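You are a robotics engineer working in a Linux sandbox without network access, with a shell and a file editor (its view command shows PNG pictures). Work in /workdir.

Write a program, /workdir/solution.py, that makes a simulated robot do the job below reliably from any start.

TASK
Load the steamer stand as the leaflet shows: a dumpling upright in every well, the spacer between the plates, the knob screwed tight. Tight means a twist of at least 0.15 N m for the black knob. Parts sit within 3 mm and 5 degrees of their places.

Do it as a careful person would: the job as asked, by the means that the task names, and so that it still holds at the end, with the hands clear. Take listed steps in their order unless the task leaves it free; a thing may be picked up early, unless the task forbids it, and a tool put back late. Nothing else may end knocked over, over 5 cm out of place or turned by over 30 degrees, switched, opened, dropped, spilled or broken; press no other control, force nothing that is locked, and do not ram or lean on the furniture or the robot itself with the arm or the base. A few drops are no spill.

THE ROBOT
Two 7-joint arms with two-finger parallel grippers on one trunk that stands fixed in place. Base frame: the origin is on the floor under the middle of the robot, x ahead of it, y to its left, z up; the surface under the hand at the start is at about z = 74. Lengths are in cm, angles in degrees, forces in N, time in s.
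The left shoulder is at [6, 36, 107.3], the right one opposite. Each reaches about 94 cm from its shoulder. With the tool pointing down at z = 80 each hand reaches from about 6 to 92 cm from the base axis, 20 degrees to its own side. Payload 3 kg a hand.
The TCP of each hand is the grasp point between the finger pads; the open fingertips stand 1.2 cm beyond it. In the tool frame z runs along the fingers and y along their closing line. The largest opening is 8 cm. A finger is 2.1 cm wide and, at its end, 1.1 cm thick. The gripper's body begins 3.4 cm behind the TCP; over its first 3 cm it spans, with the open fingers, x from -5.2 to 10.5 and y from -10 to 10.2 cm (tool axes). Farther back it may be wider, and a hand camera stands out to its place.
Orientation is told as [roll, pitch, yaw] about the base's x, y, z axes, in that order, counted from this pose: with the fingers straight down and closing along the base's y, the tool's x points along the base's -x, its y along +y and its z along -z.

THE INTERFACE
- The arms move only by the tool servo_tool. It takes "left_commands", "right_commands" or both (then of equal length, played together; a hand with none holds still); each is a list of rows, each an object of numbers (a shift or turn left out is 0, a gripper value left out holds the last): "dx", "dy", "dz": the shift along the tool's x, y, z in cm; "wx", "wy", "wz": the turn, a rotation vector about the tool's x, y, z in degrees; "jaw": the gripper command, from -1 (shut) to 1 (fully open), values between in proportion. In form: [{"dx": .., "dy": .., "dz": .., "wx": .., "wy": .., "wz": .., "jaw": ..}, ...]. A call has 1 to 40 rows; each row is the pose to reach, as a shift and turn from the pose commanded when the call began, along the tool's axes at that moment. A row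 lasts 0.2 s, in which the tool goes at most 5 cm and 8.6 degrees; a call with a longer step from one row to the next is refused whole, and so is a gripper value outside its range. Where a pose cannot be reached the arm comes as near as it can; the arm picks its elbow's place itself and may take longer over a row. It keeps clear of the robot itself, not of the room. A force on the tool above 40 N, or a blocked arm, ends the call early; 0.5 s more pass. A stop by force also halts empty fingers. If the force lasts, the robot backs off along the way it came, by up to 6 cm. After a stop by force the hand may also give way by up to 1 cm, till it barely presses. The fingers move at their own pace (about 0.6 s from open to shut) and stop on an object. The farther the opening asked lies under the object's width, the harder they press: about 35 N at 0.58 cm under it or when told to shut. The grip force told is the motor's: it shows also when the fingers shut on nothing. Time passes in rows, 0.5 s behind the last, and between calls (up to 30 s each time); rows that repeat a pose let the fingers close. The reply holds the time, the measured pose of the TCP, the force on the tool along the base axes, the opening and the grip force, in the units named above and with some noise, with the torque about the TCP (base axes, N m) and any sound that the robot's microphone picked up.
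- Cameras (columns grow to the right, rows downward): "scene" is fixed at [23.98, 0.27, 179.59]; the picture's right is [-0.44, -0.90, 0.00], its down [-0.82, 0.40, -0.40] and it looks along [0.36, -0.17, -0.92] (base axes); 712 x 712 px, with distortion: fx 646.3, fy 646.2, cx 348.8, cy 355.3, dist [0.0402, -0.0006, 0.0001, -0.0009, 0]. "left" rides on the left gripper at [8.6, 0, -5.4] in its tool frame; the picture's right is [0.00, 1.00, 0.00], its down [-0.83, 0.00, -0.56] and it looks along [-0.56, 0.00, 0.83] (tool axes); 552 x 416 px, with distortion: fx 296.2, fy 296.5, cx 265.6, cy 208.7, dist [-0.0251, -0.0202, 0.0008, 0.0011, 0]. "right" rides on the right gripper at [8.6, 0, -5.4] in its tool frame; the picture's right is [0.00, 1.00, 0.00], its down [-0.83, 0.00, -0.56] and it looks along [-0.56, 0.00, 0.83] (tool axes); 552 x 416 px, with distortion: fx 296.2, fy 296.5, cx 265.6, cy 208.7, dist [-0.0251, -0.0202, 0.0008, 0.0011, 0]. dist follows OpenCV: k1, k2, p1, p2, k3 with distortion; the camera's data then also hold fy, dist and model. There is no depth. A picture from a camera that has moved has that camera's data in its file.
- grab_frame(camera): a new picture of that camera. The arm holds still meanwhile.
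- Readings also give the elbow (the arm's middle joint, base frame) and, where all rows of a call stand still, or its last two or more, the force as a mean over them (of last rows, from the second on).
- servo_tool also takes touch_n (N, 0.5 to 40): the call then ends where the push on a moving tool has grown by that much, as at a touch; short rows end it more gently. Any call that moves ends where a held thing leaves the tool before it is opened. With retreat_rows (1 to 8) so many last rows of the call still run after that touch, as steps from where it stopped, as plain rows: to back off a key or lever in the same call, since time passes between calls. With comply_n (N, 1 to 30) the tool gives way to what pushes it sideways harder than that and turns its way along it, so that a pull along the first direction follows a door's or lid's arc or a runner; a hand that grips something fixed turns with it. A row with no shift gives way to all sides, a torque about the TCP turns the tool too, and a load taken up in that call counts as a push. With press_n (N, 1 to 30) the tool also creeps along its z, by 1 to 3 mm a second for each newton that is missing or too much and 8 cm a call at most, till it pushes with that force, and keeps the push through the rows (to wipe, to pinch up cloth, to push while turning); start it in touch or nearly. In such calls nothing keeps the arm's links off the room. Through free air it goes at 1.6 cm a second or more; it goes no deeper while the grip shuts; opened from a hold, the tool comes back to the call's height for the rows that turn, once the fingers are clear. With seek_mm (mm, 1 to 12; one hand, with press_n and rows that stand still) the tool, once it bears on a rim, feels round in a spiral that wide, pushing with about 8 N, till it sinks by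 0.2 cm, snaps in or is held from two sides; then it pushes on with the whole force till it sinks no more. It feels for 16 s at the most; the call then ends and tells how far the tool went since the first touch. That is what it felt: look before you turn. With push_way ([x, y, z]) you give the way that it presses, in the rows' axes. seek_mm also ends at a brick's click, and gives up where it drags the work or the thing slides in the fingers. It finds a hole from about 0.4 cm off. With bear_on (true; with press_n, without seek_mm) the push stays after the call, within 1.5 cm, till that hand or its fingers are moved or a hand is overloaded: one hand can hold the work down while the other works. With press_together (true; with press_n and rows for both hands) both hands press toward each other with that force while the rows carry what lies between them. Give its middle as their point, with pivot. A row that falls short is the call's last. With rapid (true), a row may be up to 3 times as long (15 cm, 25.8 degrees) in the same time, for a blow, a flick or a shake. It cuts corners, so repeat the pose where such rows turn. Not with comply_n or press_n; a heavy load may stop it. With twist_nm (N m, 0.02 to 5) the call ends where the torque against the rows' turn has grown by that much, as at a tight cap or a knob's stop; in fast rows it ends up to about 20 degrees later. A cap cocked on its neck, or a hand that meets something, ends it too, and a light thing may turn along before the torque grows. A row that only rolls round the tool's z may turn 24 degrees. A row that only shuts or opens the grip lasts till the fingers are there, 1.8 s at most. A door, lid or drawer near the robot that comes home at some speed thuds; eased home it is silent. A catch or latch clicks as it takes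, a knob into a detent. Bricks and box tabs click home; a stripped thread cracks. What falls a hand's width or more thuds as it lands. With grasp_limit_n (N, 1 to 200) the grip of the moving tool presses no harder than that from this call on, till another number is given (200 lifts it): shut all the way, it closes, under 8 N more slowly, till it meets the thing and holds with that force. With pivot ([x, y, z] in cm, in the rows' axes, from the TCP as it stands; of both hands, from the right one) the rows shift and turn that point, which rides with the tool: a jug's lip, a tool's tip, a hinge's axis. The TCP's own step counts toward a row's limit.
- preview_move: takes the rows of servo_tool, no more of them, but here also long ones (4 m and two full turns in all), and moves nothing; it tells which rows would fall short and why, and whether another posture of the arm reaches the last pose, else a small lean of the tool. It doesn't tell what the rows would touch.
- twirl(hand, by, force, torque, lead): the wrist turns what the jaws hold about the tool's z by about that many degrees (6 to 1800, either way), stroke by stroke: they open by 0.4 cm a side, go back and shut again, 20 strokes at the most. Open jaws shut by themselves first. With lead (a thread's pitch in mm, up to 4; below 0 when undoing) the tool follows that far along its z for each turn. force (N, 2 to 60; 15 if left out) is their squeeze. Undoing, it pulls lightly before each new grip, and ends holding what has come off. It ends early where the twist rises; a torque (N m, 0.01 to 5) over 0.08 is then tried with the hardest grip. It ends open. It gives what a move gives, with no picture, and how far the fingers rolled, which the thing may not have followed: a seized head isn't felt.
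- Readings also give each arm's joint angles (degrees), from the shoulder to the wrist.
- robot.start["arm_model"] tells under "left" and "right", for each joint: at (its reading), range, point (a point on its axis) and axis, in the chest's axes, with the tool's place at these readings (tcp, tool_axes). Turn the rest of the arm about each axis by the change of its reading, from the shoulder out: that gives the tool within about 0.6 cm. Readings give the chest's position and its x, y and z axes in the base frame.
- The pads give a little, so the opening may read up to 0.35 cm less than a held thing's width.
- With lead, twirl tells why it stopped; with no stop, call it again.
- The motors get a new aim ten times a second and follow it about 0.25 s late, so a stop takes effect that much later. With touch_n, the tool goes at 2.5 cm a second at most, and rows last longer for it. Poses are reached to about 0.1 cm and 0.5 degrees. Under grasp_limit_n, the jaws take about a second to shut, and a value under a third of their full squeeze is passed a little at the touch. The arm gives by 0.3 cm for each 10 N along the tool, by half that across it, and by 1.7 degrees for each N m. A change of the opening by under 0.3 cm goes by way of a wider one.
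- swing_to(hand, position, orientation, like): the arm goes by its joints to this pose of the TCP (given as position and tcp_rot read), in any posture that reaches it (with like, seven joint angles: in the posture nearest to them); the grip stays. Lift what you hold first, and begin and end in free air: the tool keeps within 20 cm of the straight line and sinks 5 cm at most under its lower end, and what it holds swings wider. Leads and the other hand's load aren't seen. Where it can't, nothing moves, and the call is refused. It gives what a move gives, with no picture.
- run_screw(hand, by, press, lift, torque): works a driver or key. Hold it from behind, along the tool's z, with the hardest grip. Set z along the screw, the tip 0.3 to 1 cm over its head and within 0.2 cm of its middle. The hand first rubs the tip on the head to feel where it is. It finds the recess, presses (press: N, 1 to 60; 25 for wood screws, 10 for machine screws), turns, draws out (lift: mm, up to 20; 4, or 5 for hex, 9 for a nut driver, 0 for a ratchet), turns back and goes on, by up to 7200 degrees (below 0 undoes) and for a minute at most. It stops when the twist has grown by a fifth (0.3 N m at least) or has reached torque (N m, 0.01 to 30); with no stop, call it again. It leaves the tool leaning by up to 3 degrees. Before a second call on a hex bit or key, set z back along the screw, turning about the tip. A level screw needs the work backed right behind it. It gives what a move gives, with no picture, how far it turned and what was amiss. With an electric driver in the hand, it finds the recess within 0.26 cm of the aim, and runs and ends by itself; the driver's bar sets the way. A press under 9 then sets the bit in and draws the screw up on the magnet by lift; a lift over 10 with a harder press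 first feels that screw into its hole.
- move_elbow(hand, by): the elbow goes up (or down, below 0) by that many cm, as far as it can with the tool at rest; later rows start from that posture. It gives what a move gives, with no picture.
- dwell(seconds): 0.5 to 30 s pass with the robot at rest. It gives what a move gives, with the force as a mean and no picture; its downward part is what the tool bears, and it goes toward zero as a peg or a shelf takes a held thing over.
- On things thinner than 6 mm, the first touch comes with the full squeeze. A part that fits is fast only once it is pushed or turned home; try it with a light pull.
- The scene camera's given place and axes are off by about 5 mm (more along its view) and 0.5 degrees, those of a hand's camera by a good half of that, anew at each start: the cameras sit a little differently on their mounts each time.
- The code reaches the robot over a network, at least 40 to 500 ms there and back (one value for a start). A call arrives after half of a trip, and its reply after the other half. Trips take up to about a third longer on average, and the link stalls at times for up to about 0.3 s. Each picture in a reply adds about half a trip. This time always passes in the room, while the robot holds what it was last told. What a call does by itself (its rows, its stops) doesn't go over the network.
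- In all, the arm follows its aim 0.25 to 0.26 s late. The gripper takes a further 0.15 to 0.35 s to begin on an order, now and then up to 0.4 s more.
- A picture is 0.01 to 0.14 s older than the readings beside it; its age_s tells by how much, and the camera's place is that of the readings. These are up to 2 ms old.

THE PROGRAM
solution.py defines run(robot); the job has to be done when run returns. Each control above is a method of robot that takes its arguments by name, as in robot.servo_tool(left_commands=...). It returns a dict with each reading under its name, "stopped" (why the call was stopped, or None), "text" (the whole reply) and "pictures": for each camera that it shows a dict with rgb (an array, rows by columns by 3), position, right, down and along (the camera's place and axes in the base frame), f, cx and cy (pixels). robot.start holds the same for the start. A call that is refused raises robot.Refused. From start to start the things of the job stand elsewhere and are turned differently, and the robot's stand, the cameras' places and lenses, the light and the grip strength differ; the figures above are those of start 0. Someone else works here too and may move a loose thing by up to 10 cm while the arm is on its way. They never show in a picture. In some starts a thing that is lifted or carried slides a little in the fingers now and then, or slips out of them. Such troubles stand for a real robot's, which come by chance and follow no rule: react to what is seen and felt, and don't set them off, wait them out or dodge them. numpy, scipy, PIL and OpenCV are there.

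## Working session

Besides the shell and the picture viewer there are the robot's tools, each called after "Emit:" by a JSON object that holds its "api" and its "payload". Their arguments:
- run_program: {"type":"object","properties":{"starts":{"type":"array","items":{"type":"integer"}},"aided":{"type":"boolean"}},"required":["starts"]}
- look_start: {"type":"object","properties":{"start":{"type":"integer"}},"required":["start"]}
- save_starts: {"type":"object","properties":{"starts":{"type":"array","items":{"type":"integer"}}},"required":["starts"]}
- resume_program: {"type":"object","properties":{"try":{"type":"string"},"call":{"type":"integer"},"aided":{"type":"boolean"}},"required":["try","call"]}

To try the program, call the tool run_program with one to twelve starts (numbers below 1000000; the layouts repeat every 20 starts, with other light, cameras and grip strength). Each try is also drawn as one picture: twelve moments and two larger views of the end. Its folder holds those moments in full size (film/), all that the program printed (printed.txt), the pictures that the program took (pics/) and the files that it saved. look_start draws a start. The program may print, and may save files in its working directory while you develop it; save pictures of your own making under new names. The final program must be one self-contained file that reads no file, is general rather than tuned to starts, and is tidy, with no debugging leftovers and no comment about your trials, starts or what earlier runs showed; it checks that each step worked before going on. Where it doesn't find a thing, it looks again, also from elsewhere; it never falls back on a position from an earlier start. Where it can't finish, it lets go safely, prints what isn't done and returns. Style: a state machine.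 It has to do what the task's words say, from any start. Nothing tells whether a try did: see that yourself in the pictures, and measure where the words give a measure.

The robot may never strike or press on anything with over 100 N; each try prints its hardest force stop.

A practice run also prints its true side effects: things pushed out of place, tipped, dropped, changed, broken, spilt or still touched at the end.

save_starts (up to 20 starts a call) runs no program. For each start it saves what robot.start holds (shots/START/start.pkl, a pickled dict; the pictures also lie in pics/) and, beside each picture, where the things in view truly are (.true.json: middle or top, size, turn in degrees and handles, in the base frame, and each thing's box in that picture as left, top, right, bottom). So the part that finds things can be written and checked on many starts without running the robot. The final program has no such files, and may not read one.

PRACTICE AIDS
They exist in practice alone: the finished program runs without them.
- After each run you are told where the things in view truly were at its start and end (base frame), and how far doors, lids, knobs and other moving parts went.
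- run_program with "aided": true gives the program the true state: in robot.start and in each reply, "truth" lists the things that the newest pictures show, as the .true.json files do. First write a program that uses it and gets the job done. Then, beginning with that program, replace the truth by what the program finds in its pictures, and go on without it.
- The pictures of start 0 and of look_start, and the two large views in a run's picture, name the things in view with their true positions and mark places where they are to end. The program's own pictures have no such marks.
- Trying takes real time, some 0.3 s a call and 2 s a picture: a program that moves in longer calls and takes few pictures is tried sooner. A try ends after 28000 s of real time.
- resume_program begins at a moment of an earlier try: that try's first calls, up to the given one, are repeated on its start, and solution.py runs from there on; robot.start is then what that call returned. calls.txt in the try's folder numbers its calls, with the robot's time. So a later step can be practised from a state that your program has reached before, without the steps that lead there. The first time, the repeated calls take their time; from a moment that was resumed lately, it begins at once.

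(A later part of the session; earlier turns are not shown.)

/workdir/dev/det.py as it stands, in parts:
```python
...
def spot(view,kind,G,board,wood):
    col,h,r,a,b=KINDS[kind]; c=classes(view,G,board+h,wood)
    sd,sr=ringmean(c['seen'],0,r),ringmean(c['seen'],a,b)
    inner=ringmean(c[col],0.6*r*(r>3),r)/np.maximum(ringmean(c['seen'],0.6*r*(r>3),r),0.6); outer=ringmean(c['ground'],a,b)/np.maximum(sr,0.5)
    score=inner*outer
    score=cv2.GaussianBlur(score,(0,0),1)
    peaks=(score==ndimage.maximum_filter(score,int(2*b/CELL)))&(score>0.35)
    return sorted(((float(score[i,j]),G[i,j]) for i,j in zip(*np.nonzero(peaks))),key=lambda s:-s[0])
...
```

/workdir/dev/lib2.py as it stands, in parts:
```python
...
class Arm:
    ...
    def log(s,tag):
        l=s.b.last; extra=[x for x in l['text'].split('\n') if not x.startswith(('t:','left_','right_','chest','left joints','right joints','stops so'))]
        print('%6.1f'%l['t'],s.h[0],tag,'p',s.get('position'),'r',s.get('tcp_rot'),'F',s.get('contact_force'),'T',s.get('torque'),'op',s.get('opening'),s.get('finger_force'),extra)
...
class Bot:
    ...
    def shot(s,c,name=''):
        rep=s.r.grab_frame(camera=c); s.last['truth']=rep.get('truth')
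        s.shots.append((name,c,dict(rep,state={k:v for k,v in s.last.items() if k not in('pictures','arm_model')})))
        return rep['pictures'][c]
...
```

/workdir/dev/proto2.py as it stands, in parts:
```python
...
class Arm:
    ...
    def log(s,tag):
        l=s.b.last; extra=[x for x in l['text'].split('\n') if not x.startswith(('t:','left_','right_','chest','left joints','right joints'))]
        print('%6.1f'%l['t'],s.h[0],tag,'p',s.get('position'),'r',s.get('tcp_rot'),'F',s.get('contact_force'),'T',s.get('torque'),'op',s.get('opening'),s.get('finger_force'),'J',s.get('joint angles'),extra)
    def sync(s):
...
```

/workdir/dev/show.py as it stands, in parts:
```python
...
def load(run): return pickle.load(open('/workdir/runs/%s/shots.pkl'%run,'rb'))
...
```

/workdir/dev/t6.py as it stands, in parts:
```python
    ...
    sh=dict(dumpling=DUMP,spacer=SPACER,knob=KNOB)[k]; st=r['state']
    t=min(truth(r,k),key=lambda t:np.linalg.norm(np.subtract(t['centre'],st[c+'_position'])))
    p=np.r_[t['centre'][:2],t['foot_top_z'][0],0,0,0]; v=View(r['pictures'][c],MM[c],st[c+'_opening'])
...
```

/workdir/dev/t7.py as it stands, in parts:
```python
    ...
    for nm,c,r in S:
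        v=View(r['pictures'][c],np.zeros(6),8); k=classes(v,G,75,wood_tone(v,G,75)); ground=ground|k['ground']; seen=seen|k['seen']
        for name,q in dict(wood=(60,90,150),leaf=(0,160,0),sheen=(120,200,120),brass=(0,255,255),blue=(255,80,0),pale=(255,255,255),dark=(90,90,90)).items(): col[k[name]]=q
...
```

```bash
cd /workdir/src; cat > p1_model.py <<'E'
"""Loads the steamer stand in the leaflet's order: lower plate, three dumplings, spacer,
upper plate staggered by 60 degrees, three dumplings, knob.

Lengths are in cm, angles in degrees and forces in N. A pose is [x, y, z, yaw, pitch, roll]
of the middle of a part's underside; a plate has a well toward its yaw. A hand's attitude is
its yaw and its tilt about the closing line; with a positive tilt the wrist leans toward the yaw.
"""
from dataclasses import dataclass

import cv2
import numpy as np
from scipy import ndimage
from scipy.spatial.transform import Rotation

UP = np.array([0.0, 0.0, 1.0])
FLAT = np.array([1.0, 1.0, 0.0])

# Heights over the board that the stand is on.
TABLE_GUESS = 74.5
TIER_SEATS = (2.2, 8.0)
SPACER_SEAT = 5.8
SPACER_RELEASE = 7.7
KNOB_SEAT = 11.6
STUD_TOP = 12.8
TRAVEL = 17.5

WELL_CIRCLE = 4.6
WELL_FLOOR = 0.3
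STAGGER = 60
TIGHT_NM = 0.15
STRETCH_LIMIT = 70.5
MAX_SETBACKS = 30


class Setback(Exception):
    """A step did not work out; its state is tried again after a fresh look."""


# ---------------------------------------------------------------- geometry

def heading(angle):
    return np.array([np.cos(np.radians(angle)), np.sin(np.radians(angle)), 0.0])


def bearing(vector):
    return np.degrees(np.arctan2(vector[1], vector[0]))


def span(a, b):
    """The level distance between two places."""
    return np.hypot(a[0] - b[0], a[1] - b[1])


def wrap(angle, period=360):
    return (angle + period / 2) % period - period / 2


def attitude(yaw, tilt, roll=0.0):
    """The tool's axes, as columns in the base frame."""
    return Rotation.from_euler('xyz', [roll, tilt, yaw], degrees=True).as_matrix() @ np.diag([-1.0, 1.0, -1.0])


def upright(place, yaw=0.0):
    return np.r_[place[:3], yaw, 0.0, 0.0]


def turn_of(pose):
    return Rotation.from_euler('zyx', pose[3:6], degrees=True)


def placed(points, pose):
    return turn_of(pose).apply(points) + pose[:3]


def solid(*profile, at=(0, 0, 0)):
    """Points on a convex solid of revolution, given by (radius, height) pairs."""
    circle = np.array([heading(angle) for angle in range(0, 360, 5)])
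    return np.vstack([circle * radius + UP * height for radius, height in profile]) + at


def balls(size, height, circle=0.0, count=1):
    """Spheres [x, y, z, radius] in a ring; they stand in for a thing when moves are planned."""
    return np.array([np.r_[heading(360 * k / count) * circle + UP * height, size] for k in range(count)])


# ---------------------------------------------------------------- the parts

@dataclass(frozen=True, eq=False)
class Kind:
    name: str
    colour: str      # its class in View.colours
    radius: float
    waist: float     # the height at which it is widest
    shape: tuple     # convex pieces whose outlines show in a picture
    body: np.ndarray
    width: float     # between the pads
    gape: float      # the opening for taking it
    squeeze: float
    fingertips: float  # the height that the fingers reach down to
    tilts: tuple     # of the hand, best first

    def grip_height(self, tilt):
        tilt = np.radians(tilt)
        return self.fingertips + 1.2 * np.cos(tilt) + 1.05 * abs(np.sin(tilt))


WELLS = tuple(solid((2.84, 1.3), at=WELL_CIRCLE * heading(a)) for a in (0, 120, 240))
VENTS = tuple(solid((0.18, 1.25), at=out * heading(a) + side * heading(a + 90))
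              for a in (60, 180, 300) for out, side in ((6.25, 0), (5.425, 0.476), (5.425, -0.476)))

STAND = Kind('stand', 'grey', 5.8, 0.3, (solid((5.79, 0.33)),),
             np.vstack([balls(0.8, 0, 5, 16)] + [balls(0.4, z) for z in np.arange(12.4, 1, -0.5)]),
             0.8, 3.0, 200, 12.0, (0, -10, -20, 15))
PLATE = Kind('plate', 'grey', 8.0, 1.3, (solid((8.0, 1.25)),) + WELLS + VENTS,
             np.vstack([balls(0.7, 0.6, 7.3, 30), balls(0.7, 0.6, 5, 15), balls(1.2, 2.6)]),
             2.0, 4.0, 200, 1.6, (0, -8, -14, -20, 15, 30, 45))
DUMPLING = Kind('dumpling', 'pale', 1.85, 1.4,
                (solid((1.0, 0), (1.6, 0.45), (1.83, 0.95), (1.86, 1.35), (1.68, 1.95), (1.2, 2.6), (0.1, 3.9)),),
                np.vstack([balls(1.9, 1.4), balls(0.8, 3.1)]),
                3.55, 6.0, 6, 1.15, (0, 8, -8, 15, -15, 22, -20, 30))
SPACER = Kind('spacer', 'brass', 1.1, 1.1,
              (solid((1.07, 0), (1.07, 2.2)), solid((1.07, 2.2)), solid((0.45, 2.2))),
              balls(1.5, 1.1), 2.1, 4.2, 12, 1.0, (0, -8, -14, -20, 15, 25))
KNOB = Kind('knob', 'dark', 1.6, 1.9, (solid((1.55, 1.25), (1.55, 2.55), (0.8, 2.85)),),
            balls(1.8, 1.7), 3.05, 5.2, 200, 0.6, (0, -8, -14, -20, 15, 30))

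# The lower plate goes down with the hand leaning, so that the rod passes between palm and camera.
ROD_TILT = 52
E
cat > p2_vision.py <<'E'


# ---------------------------------------------------------------- vision

CELL = 0.25
OPPONENT = np.array([[1, -1, 0], [0, 1, -1], [1 / 3, 1 / 3, 1 / 3]], np.float32).T
# Log red/green and green/blue ratios, counted from those of the wooden board.
HUES = {'wood': (0, 0), 'grey': (-0.29, -0.23), 'leaf': (-0.6, 0.33), 'sheen': (-0.47, 0.03),
        'brass': (0.05, 0.62), 'blue': (-0.75, -0.55)}
MOUNT_SLACK = (0.3, 0.3, 0.5, 0.3, 0.3, 0.3)
ON_BOARD = (1, 1, 0, 0, 0, 0)


def grid(middle, half_x, half_y):
    xs, ys = np.arange(-half_x, half_x, CELL), np.arange(-half_y, half_y, CELL)
    return np.stack(np.meshgrid(xs + middle[0], ys + middle[1], indexing='ij'), -1)


def ring_mean(mask, inner, outer):
    """The share of a ring round each cell of a grid that the mask covers."""
    cells = int(outer / CELL)
    distance = np.hypot(*np.ogrid[-cells:cells + 1, -cells:cells + 1]) * CELL
    kernel = ((distance >= inner) & (distance <= outer)).astype(np.float32)
    return cv2.filter2D(mask.astype(np.float32), -1, kernel / kernel.sum(), borderType=cv2.BORDER_CONSTANT)


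class View:
    """A hand camera's picture. The mount is the shift and turn by which the camera sits off its given place."""

    def __init__(self, picture, mount, wood, opening, loaded):
        u, _, vt = np.linalg.svd(np.c_[picture['right'], picture['down'], picture['along']])
        self.lens, self.mount, self.wood = picture, mount, wood
        self.place, self.axes = np.array(picture['position']), u @ vt
        self.rgb = cv2.GaussianBlur(picture['rgb'].astype(np.float32), (0, 0), 0.7) + 4
        self.opening, self.loaded = opening, loaded

    def project(self, points, mount=None):
        mount = self.mount if mount is None else mount
        seen = (points - self.place) @ self.axes - mount[:3]
        seen = seen @ Rotation.from_rotvec(mount[3:], degrees=True).as_matrix()
        x, y = (seen[:, :2] / np.maximum(seen[:, 2:], 0.1)).T
        k1, k2, p1, p2 = self.lens['dist'][:4]
        rr = np.minimum(x * x + y * y, 1.6)
        gain = 1 + k1 * rr + k2 * rr * rr
        return np.c_[(x * gain + 2 * p1 * x * y + p2 * (rr + 2 * x * x)) * self.lens['f'] + self.lens['cx'],
                     (y * gain + 2 * p2 * x * y + p1 * (rr + 2 * y * y)) * self.lens['fy'] + self.lens['cy']]

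    def shows(self, pixels):
        """Which pixels lie in the picture and are hidden neither by the fingers nor by their load."""
        rows, columns = self.rgb.shape[:2]
        u, v = pixels.T
        aside, down = abs(u - self.lens['cx']) / self.lens['f'], (v - self.lens['cy']) / self.lens['fy']
        hidden = (down > 0.24) & (aside > 0.042 * self.opening - 0.02)
        if self.loaded:
            hidden |= (down > 0.1) & (aside < 0.25)
        return (u > 3) & (u < columns - 4) & (v > 3) & (v < rows - 4) & ~hidden

    def sample(self, pixels):
        return cv2.remap(self.rgb, pixels.astype(np.float32), None, cv2.INTER_LINEAR,
                         borderMode=cv2.BORDER_REPLICATE)

    def tones(self, cells, height):
        """Hue and brightness of a level grid's cells, and which of them are in view."""
        pixels = self.project(np.c_[cells.reshape(-1, 2), np.full(cells.size // 2, height)])
        rgb = cv2.GaussianBlur(self.sample(pixels.reshape(cells.shape)), (0, 0), 0.6)
        return np.log(rgb) @ OPPONENT, self.shows(pixels).reshape(cells.shape[:2])

    def wood_tone(self, cells, height):
        tones, seen = self.tones(cells, height)
        brown = tones[seen & (tones[..., 0] > 0.18) & (tones[..., 1] > 0.08)]
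        if len(brown) < 1000:
            raise Setback('the board is not in view')
        tone = np.median(brown, 0)
        for _ in range(5):
            tone = np.median(brown[np.linalg.norm(brown[:, :2] - tone[:2], axis=1) < 0.12], 0)
        return tone

    def colours(self, cells, height):
        tones, seen = self.tones(cells, height)
        tones = tones - self.wood
        nearest = np.argmin([np.hypot(tones[..., 0] - a, tones[..., 1] - b) for a, b in HUES.values()], axis=0)
        masks = {name: seen & (nearest == k) for k, name in enumerate(HUES)}
        dark = tones[..., 2] < -0.15
        return dict(masks, seen=seen, dark=masks['grey'] & dark, pale=masks['grey'] & ~dark,
                    ground=masks['wood'] | masks['leaf'] | masks['sheen'])

    def spots(self, kind, cells, height):
        """Where something of this kind's colour and size may stand at that height: (score, place), best first."""
        masks = self.colours(cells, height + kind.waist)
        large = kind.radius > 3
        inside = (0.6 * kind.radius * large, 0.94 * kind.radius)
        around = (kind.radius + 0.3, kind.radius + 1.6) if large else (kind.radius + 0.7, kind.radius + 1.7)
        score = (ring_mean(masks[kind.colour], *inside) / np.maximum(ring_mean(masks['seen'], *inside), 0.6)
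                 * ring_mean(masks['ground'], *around) / np.maximum(ring_mean(masks['seen'], *around), 0.5))
        score = cv2.GaussianBlur(score, (0, 0), 1)
        peaks = (score > 0.45) & (score == ndimage.maximum_filter(score, int(2 * kind.radius / CELL)))
        found = [(score[i, j], np.r_[cells[i, j], height]) for i, j in zip(*np.nonzero(peaks))]
        return sorted(found, key=lambda spot: -spot[0])

    def outline(self, shape, pose, mount):
        """Points of the shape on its pieces' outlines in view: points, pixels, normals, the pieces' sizes."""
        found = []
        for piece in shape:
            pixels = self.project(placed(piece, pose), mount)
            hull = cv2.convexHull(pixels.astype(np.float32), returnPoints=False)[:, 0]
            sides = np.linalg.norm(pixels[hull] - pixels[np.roll(hull, 1)], axis=1)
            length, count = max(sides.sum(), 1e-3), int(np.clip(sides.sum() / 5, 8, 90))
            marks = (np.arange(count) + 0.5) * length / count
            here, ahead, behind = (
                np.array([np.interp(marks + shift, np.cumsum(sides), column, period=length)
                          for column in np.c_[piece, pixels][hull].T]).T for shift in (0, 1, -1))
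            normals = (ahead - behind)[:, [4, 3]] * [1, -1]
            normals /= np.maximum(np.linalg.norm(normals, axis=1, keepdims=True), 1e-9)
            found.append(np.c_[here, normals, np.full(count, length / 7)])
        found = np.vstack(found)
        found = found[self.shows(found[:, 3:5])]
        return found[:, :3], found[:, 3:5], found[:, 5:7], found[:, 7]

    def edges(self, pixels, normals, reach):
        """The clearest edge within reach along each normal: its pixel and a weight from 0 to 1."""
        limit = np.ceil(reach.max()) + 1
        steps = np.arange(-limit, limit + 0.1, 0.5)
        tones = self.sample(pixels[:, None] + normals[:, None] * steps[:, None])
        tones = tones @ OPPONENT / tones.mean((1, 2), keepdims=True)
        slope = np.linalg.norm((tones[:, 2:] - tones[:, :-2]) * [2, 2, 1], axis=2)
        before, peak, after = slope[:, :-2], slope[:, 1:-1], slope[:, 2:]
        away = steps[2:-2] / reach[:, None]
        merit = peak * (1 - 0.6 * away ** 2) * ((peak >= before) & (peak >= after) & (abs(away) <= 1))
        best = np.arange(len(pixels)), merit.argmax(1)
        offset = steps[2:-2][best[1]] + 0.25 * (before - after)[best] / np.minimum((before - 2 * peak + after)[best], -1e-6)
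        found = merit[best] > 0
        return pixels + normals * (offset * found)[:, None], np.clip(peak[best] / 0.08 - 0.15, 0, 1) * found


def fit(views, shape, pose, slack, reaches, mount_slack=(0,) * 6):
    """Draws a shape's outlines onto the edges in the views.

    The slacks tell how far pose and mount may be off, 0 fixing a value; the reaches, in pixels, how
    far edges are sought in each round. Returns pose, mount and the share of the outline that lies on
    edges in the worst view.
    """
    prior, state = np.r_[pose, np.zeros(6)], np.r_[pose, views[0].mount]
    slack = np.r_[slack, mount_slack].astype(float)
    free = slack > 0
    nudges = np.diag(slack)[free]

    def misses(marks, values):
        return [((view.project(placed(points, values[:6]), values[6:]) - edge) * normals).sum(1)
                for view, points, normals, edge, _ in marks]

    for reach in reaches:
        marks = []
        for view in views:
            points, pixels, normals, size = view.outline(shape, state[:6], state[6:])
            if len(points) < 8:
                return state[:6], state[6:], 0.0
            marks.append((view, points, normals, *view.edges(pixels, normals, np.clip(size, 1.5, reach))))
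        weight = np.concatenate([mark[4] for mark in marks])
        miss = np.concatenate(misses(marks, state))
        slopes = np.array([np.concatenate(misses(marks, state + nudge / 100)) - miss for nudge in nudges]).T * 100
        step = np.zeros(len(nudges))
        for _ in range(8):
            trusted = slopes.T * weight / (1 + ((miss + slopes @ step) * 5 / reach) ** 2)
            step = -np.linalg.solve(trusted @ slopes + 0.3 * np.eye(len(step)),
                                    trusted @ miss + 0.3 * (state - prior)[free] / slack[free])
        state = state + step @ nudges
    score = min(np.mean((abs(miss) < 0.6 * reaches[-1]) & (mark[4] > 0.2))
                for miss, mark in zip(misses(marks, state), marks))
    return state[:6], state[6:], score


def measure(view, kind, pose, slack=ON_BOARD, doubt=0.8):
    """A part's pose and the fit's score, from a guess that is good to about `doubt` cm."""
    scale = view.lens['f'] / np.linalg.norm(pose[:3] + UP * kind.waist - view.place)
    fine = max(2.0, 0.13 * scale) if kind.radius < 3 else 2.0
    reaches = (max(doubt * scale, fine), max(doubt * scale / 2, fine), fine, fine)
    if kind is not PLATE:
        pose, _, score = fit([view], kind.shape, pose, slack, reaches)
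        return pose, score
    pose, _, rim = fit([view], kind.shape[:1], pose, slack, reaches)
    turnable = np.maximum(slack, [0, 0, 0, 10, 0, 0])
    tries = [fit([view], WELLS + VENTS, pose + [0, 0, 0, turn, 0, 0], (0, 0, 0, 10, 0, 0), (6, 3, 2))
             for turn in (0, *range(-60, 60, 8))]
    pose, _, score = fit([view], kind.shape, max(tries, key=lambda t: t[2])[0], turnable, (3, 2, 2))
    return pose, min(rim, score + 0.2)
E
cat > p3_arm.py <<'E'


# ---------------------------------------------------------------- the arms

class Arm:
    """One arm with its gripper and camera. Moves are counted from the measured pose."""

    def __init__(self, robot, readings, name):
        self.robot, self.readings, self.name = robot, readings, name
        self.side = 1 if name == 'left' else -1
        joint = robot.start['arm_model'][name]['point'][0]
        self.shoulder = np.array(readings['chest position']) + np.array(joint) @ np.array(readings['chest axes'])
        self.mount = np.zeros(6)
        self.wood = None
        self.load = None

    def read(self, key):
        return self.readings[f'{self.name}_{key}']

    @property
    def position(self):
        return np.array(self.read('position'))

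    @property
    def axes(self):
        roll, tilt, yaw = self.read('tcp_rot')
        return attitude(yaw, tilt, roll)

    @property
    def tilt(self):
        return self.read('tcp_rot')[1]

    @property
    def yaw(self):
        """The yaw, counted on past half a turn as far as the wrist is wound."""
        wound = self.outward(self.position) + self.side * self.read('joint angles')[6]
        return wound + wrap(self.read('tcp_rot')[2] - wound)

    def outward(self, place):
        return bearing(place[:3] - self.shoulder)

    def yaws(self, place):
        """The yaws that the wrist can take over a place, in rising order."""
        return np.sort(self.outward(place) + self.side * np.arange(-190, 101, 10))

    def stretch(self, position, axes):
        """How far the wrist is from the shoulder with the tool in this pose."""
        wrist = position - 20.7 * axes[:, 2] - self.shoulder
        along = wrist @ axes[:, 2]
        return np.hypot(along, np.sqrt(max(wrist @ wrist - along ** 2, 0)) - 8.8)

    def within_reach(self, position, axes, limit=STRETCH_LIMIT):
        while self.stretch(position, axes) > limit and span(position, self.shoulder) > 30:
            position = position - 0.2 * heading(self.outward(position))
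        return position

    def servo(self, rows, **options):
        """Plays rows; tells whether they were stopped."""
        reply = self.robot.servo_tool(**{f'{self.name}_commands': rows}, **options)
        self.readings.update(reply)
        if self.load and ('left the tool' in (reply['stopped'] or '') or self.read('opening') < self.load.width - 0.7):
            kind, self.load = self.load, None
            raise Setback(f'the {kind.name} slipped out of the fingers')
        return bool(reply['stopped'])

    def follow(self, path, **options):
        position, axes = self.position, self.axes
        steps = [np.r_[(goal - position) @ axes, Rotation.from_matrix(axes.T @ turn).as_rotvec(degrees=True)]
                 for goal, turn in path]
        return self.servo([dict(zip(('dx', 'dy', 'dz', 'wx', 'wy', 'wz'), map(float, step))) for step in steps],
                          **options)

    def go(self, position, yaw=None, tilt=None, step=4.0, **options):
        """Moves through free air, on a line that is drawn in toward the shoulder where it is out of reach."""
        start, start_turn = self.position, np.array([self.yaw, self.tilt])
        turn = np.array([self.yaw if yaw is None else yaw, self.tilt if tilt is None else tilt]) - start_turn
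        count = int(max(1, np.ceil(np.linalg.norm(position - start) / step), np.ceil(np.linalg.norm(turn) / 7)))
        path = []
        for share in np.minimum(np.arange(1, count + 3) / count, 1):
            axes = attitude(*start_turn + share * turn)
            path.append((self.within_reach(start + share * (position - start), axes, STRETCH_LIMIT + 0.5), axes))
        for part in np.array_split(np.arange(len(path)), np.ceil(len(path) / 22)):
            if self.follow([path[k] for k in part], **options) or np.linalg.norm(self.position - path[part[-1]][0]) > 2:
                raise Setback(f'the {self.name} hand did not get through: {self.readings["stopped"]}')

    def settle(self, position, yaw, tilt, tolerance=0.05):
        for _ in range(5):
            error = position - self.position
            if np.hypot(*error[:2]) < tolerance and abs(error[2]) < 0.15:
                return
            count = int(np.ceil(np.linalg.norm(error) / 0.5))
            self.follow([(self.position + 0.85 * error * min(k / count, 1), attitude(yaw, tilt))
                         for k in range(1, count + 2)], touch_n=8)
        if np.linalg.norm(position - self.position) > 0.4:
            raise Setback(f'the {self.name} hand does not come to its place')

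    def slide(self, height, step, **options):
        """Moves straight up or down to a height; tells whether it was stopped on the way."""
        start, axes = self.position, self.axes
        count = int(np.clip(np.ceil(abs(height - start[2]) / step), 1, 40))
        return self.follow([(start + UP * (height - start[2]) * k / count, axes) for k in range(1, count + 1)],
                           **options)

    def roll(self, angle, pace=22, **options):
        """Turns about the tool's axis, clockwise from above; tells whether it was stopped on the way."""
        count = int(np.ceil(abs(angle) / pace))
        return self.servo([{'wz': float(angle * min(k / count, 1))} for k in range(1, count + 3)], **options)

    def open(self, width):
        self.load = None
        if abs(self.read('opening') - width) > 0.2:
            self.servo([{'jaw': width / 4 - 1}])

    def grip(self, kind):
        self.servo([{'jaw': -1}], grasp_limit_n=kind.squeeze)
        if abs(self.read('opening') - kind.width) > 0.45:
            self.open(kind.gape)
            raise Setback(f'the fingers did not close on the {kind.name}')
        self.load = kind

    def twist(self):
        """The torque against a clockwise turn, as a mean of several readings."""
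        torques = [self.read('torque')[2]]
        for _ in range(3):
            self.readings.update(self.robot.dwell(seconds=0.5))
            torques.append(self.read('torque')[2])
        return np.mean(torques)

    def look(self):
        picture = self.robot.grab_frame(camera=self.name)['pictures'][self.name]
        return View(picture, self.mount, self.wood, self.read('opening'), self.load not in (None, PLATE))


def hand_boxes(opening):
    """Fingers, palm, marker, camera bracket and wrist as boxes in the tool frame: lower and upper corners."""
    gap = opening / 2
    boxes = np.array([[-1.05, gap, -1.0, 1.05, gap + 1.3, 1.2], [-1.05, -gap - 1.3, -1.0, 1.05, -gap, 1.2],
                      [-1.3, gap, -3.4, 1.3, gap + 3, -1.0], [-1.3, -gap - 3, -3.4, 1.3, -gap, -1.0],
                      [-3.2, -10.2, -11, 3.2, 10.2, -3.37], [-5.2, -2, -11, -3, 2, -4.5],
                      [3, -2.2, -11, 4.4, 2.2, -5.9], [3, -0.7, -11, 10.5, 0.7, -7],
                      [7.5, -1.4, -11, 10.5, 1.4, -3.4], [-5.5, -5.5, -30, 5.5, 5.5, -9.5]])
    return boxes[:, :3], boxes[:, 3:]


def strain(arm, position, yaw, tilt, opening, obstacles):
    """How awkward a pose of the hand is; infinite where it is out of reach or touches an obstacle."""
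    axes = attitude(yaw, tilt)
    stretch = max(arm.stretch(position, axes), arm.stretch(position + 6 * UP, axes))
    lower, upper = hand_boxes(opening)
    near = obstacles[np.linalg.norm(obstacles[:, :3] - position, axis=1) < 36]
    middles = ((near[:, :3] - position) @ axes)[:, None]
    gaps = np.linalg.norm(np.maximum(np.maximum(lower - middles, middles - upper), 0), axis=2) - near[:, 3:]
    gap = gaps.min(initial=3.0)
    if stretch > STRETCH_LIMIT or gap < 0.25:
        return np.inf
    wound = abs(arm.side * (yaw - arm.outward(position)) + 30)
    return 1 / gap + 0.2 * max(stretch - 66, 0) + 0.3 * (wound / 160) ** 2
E
```

```text
(no output)
```

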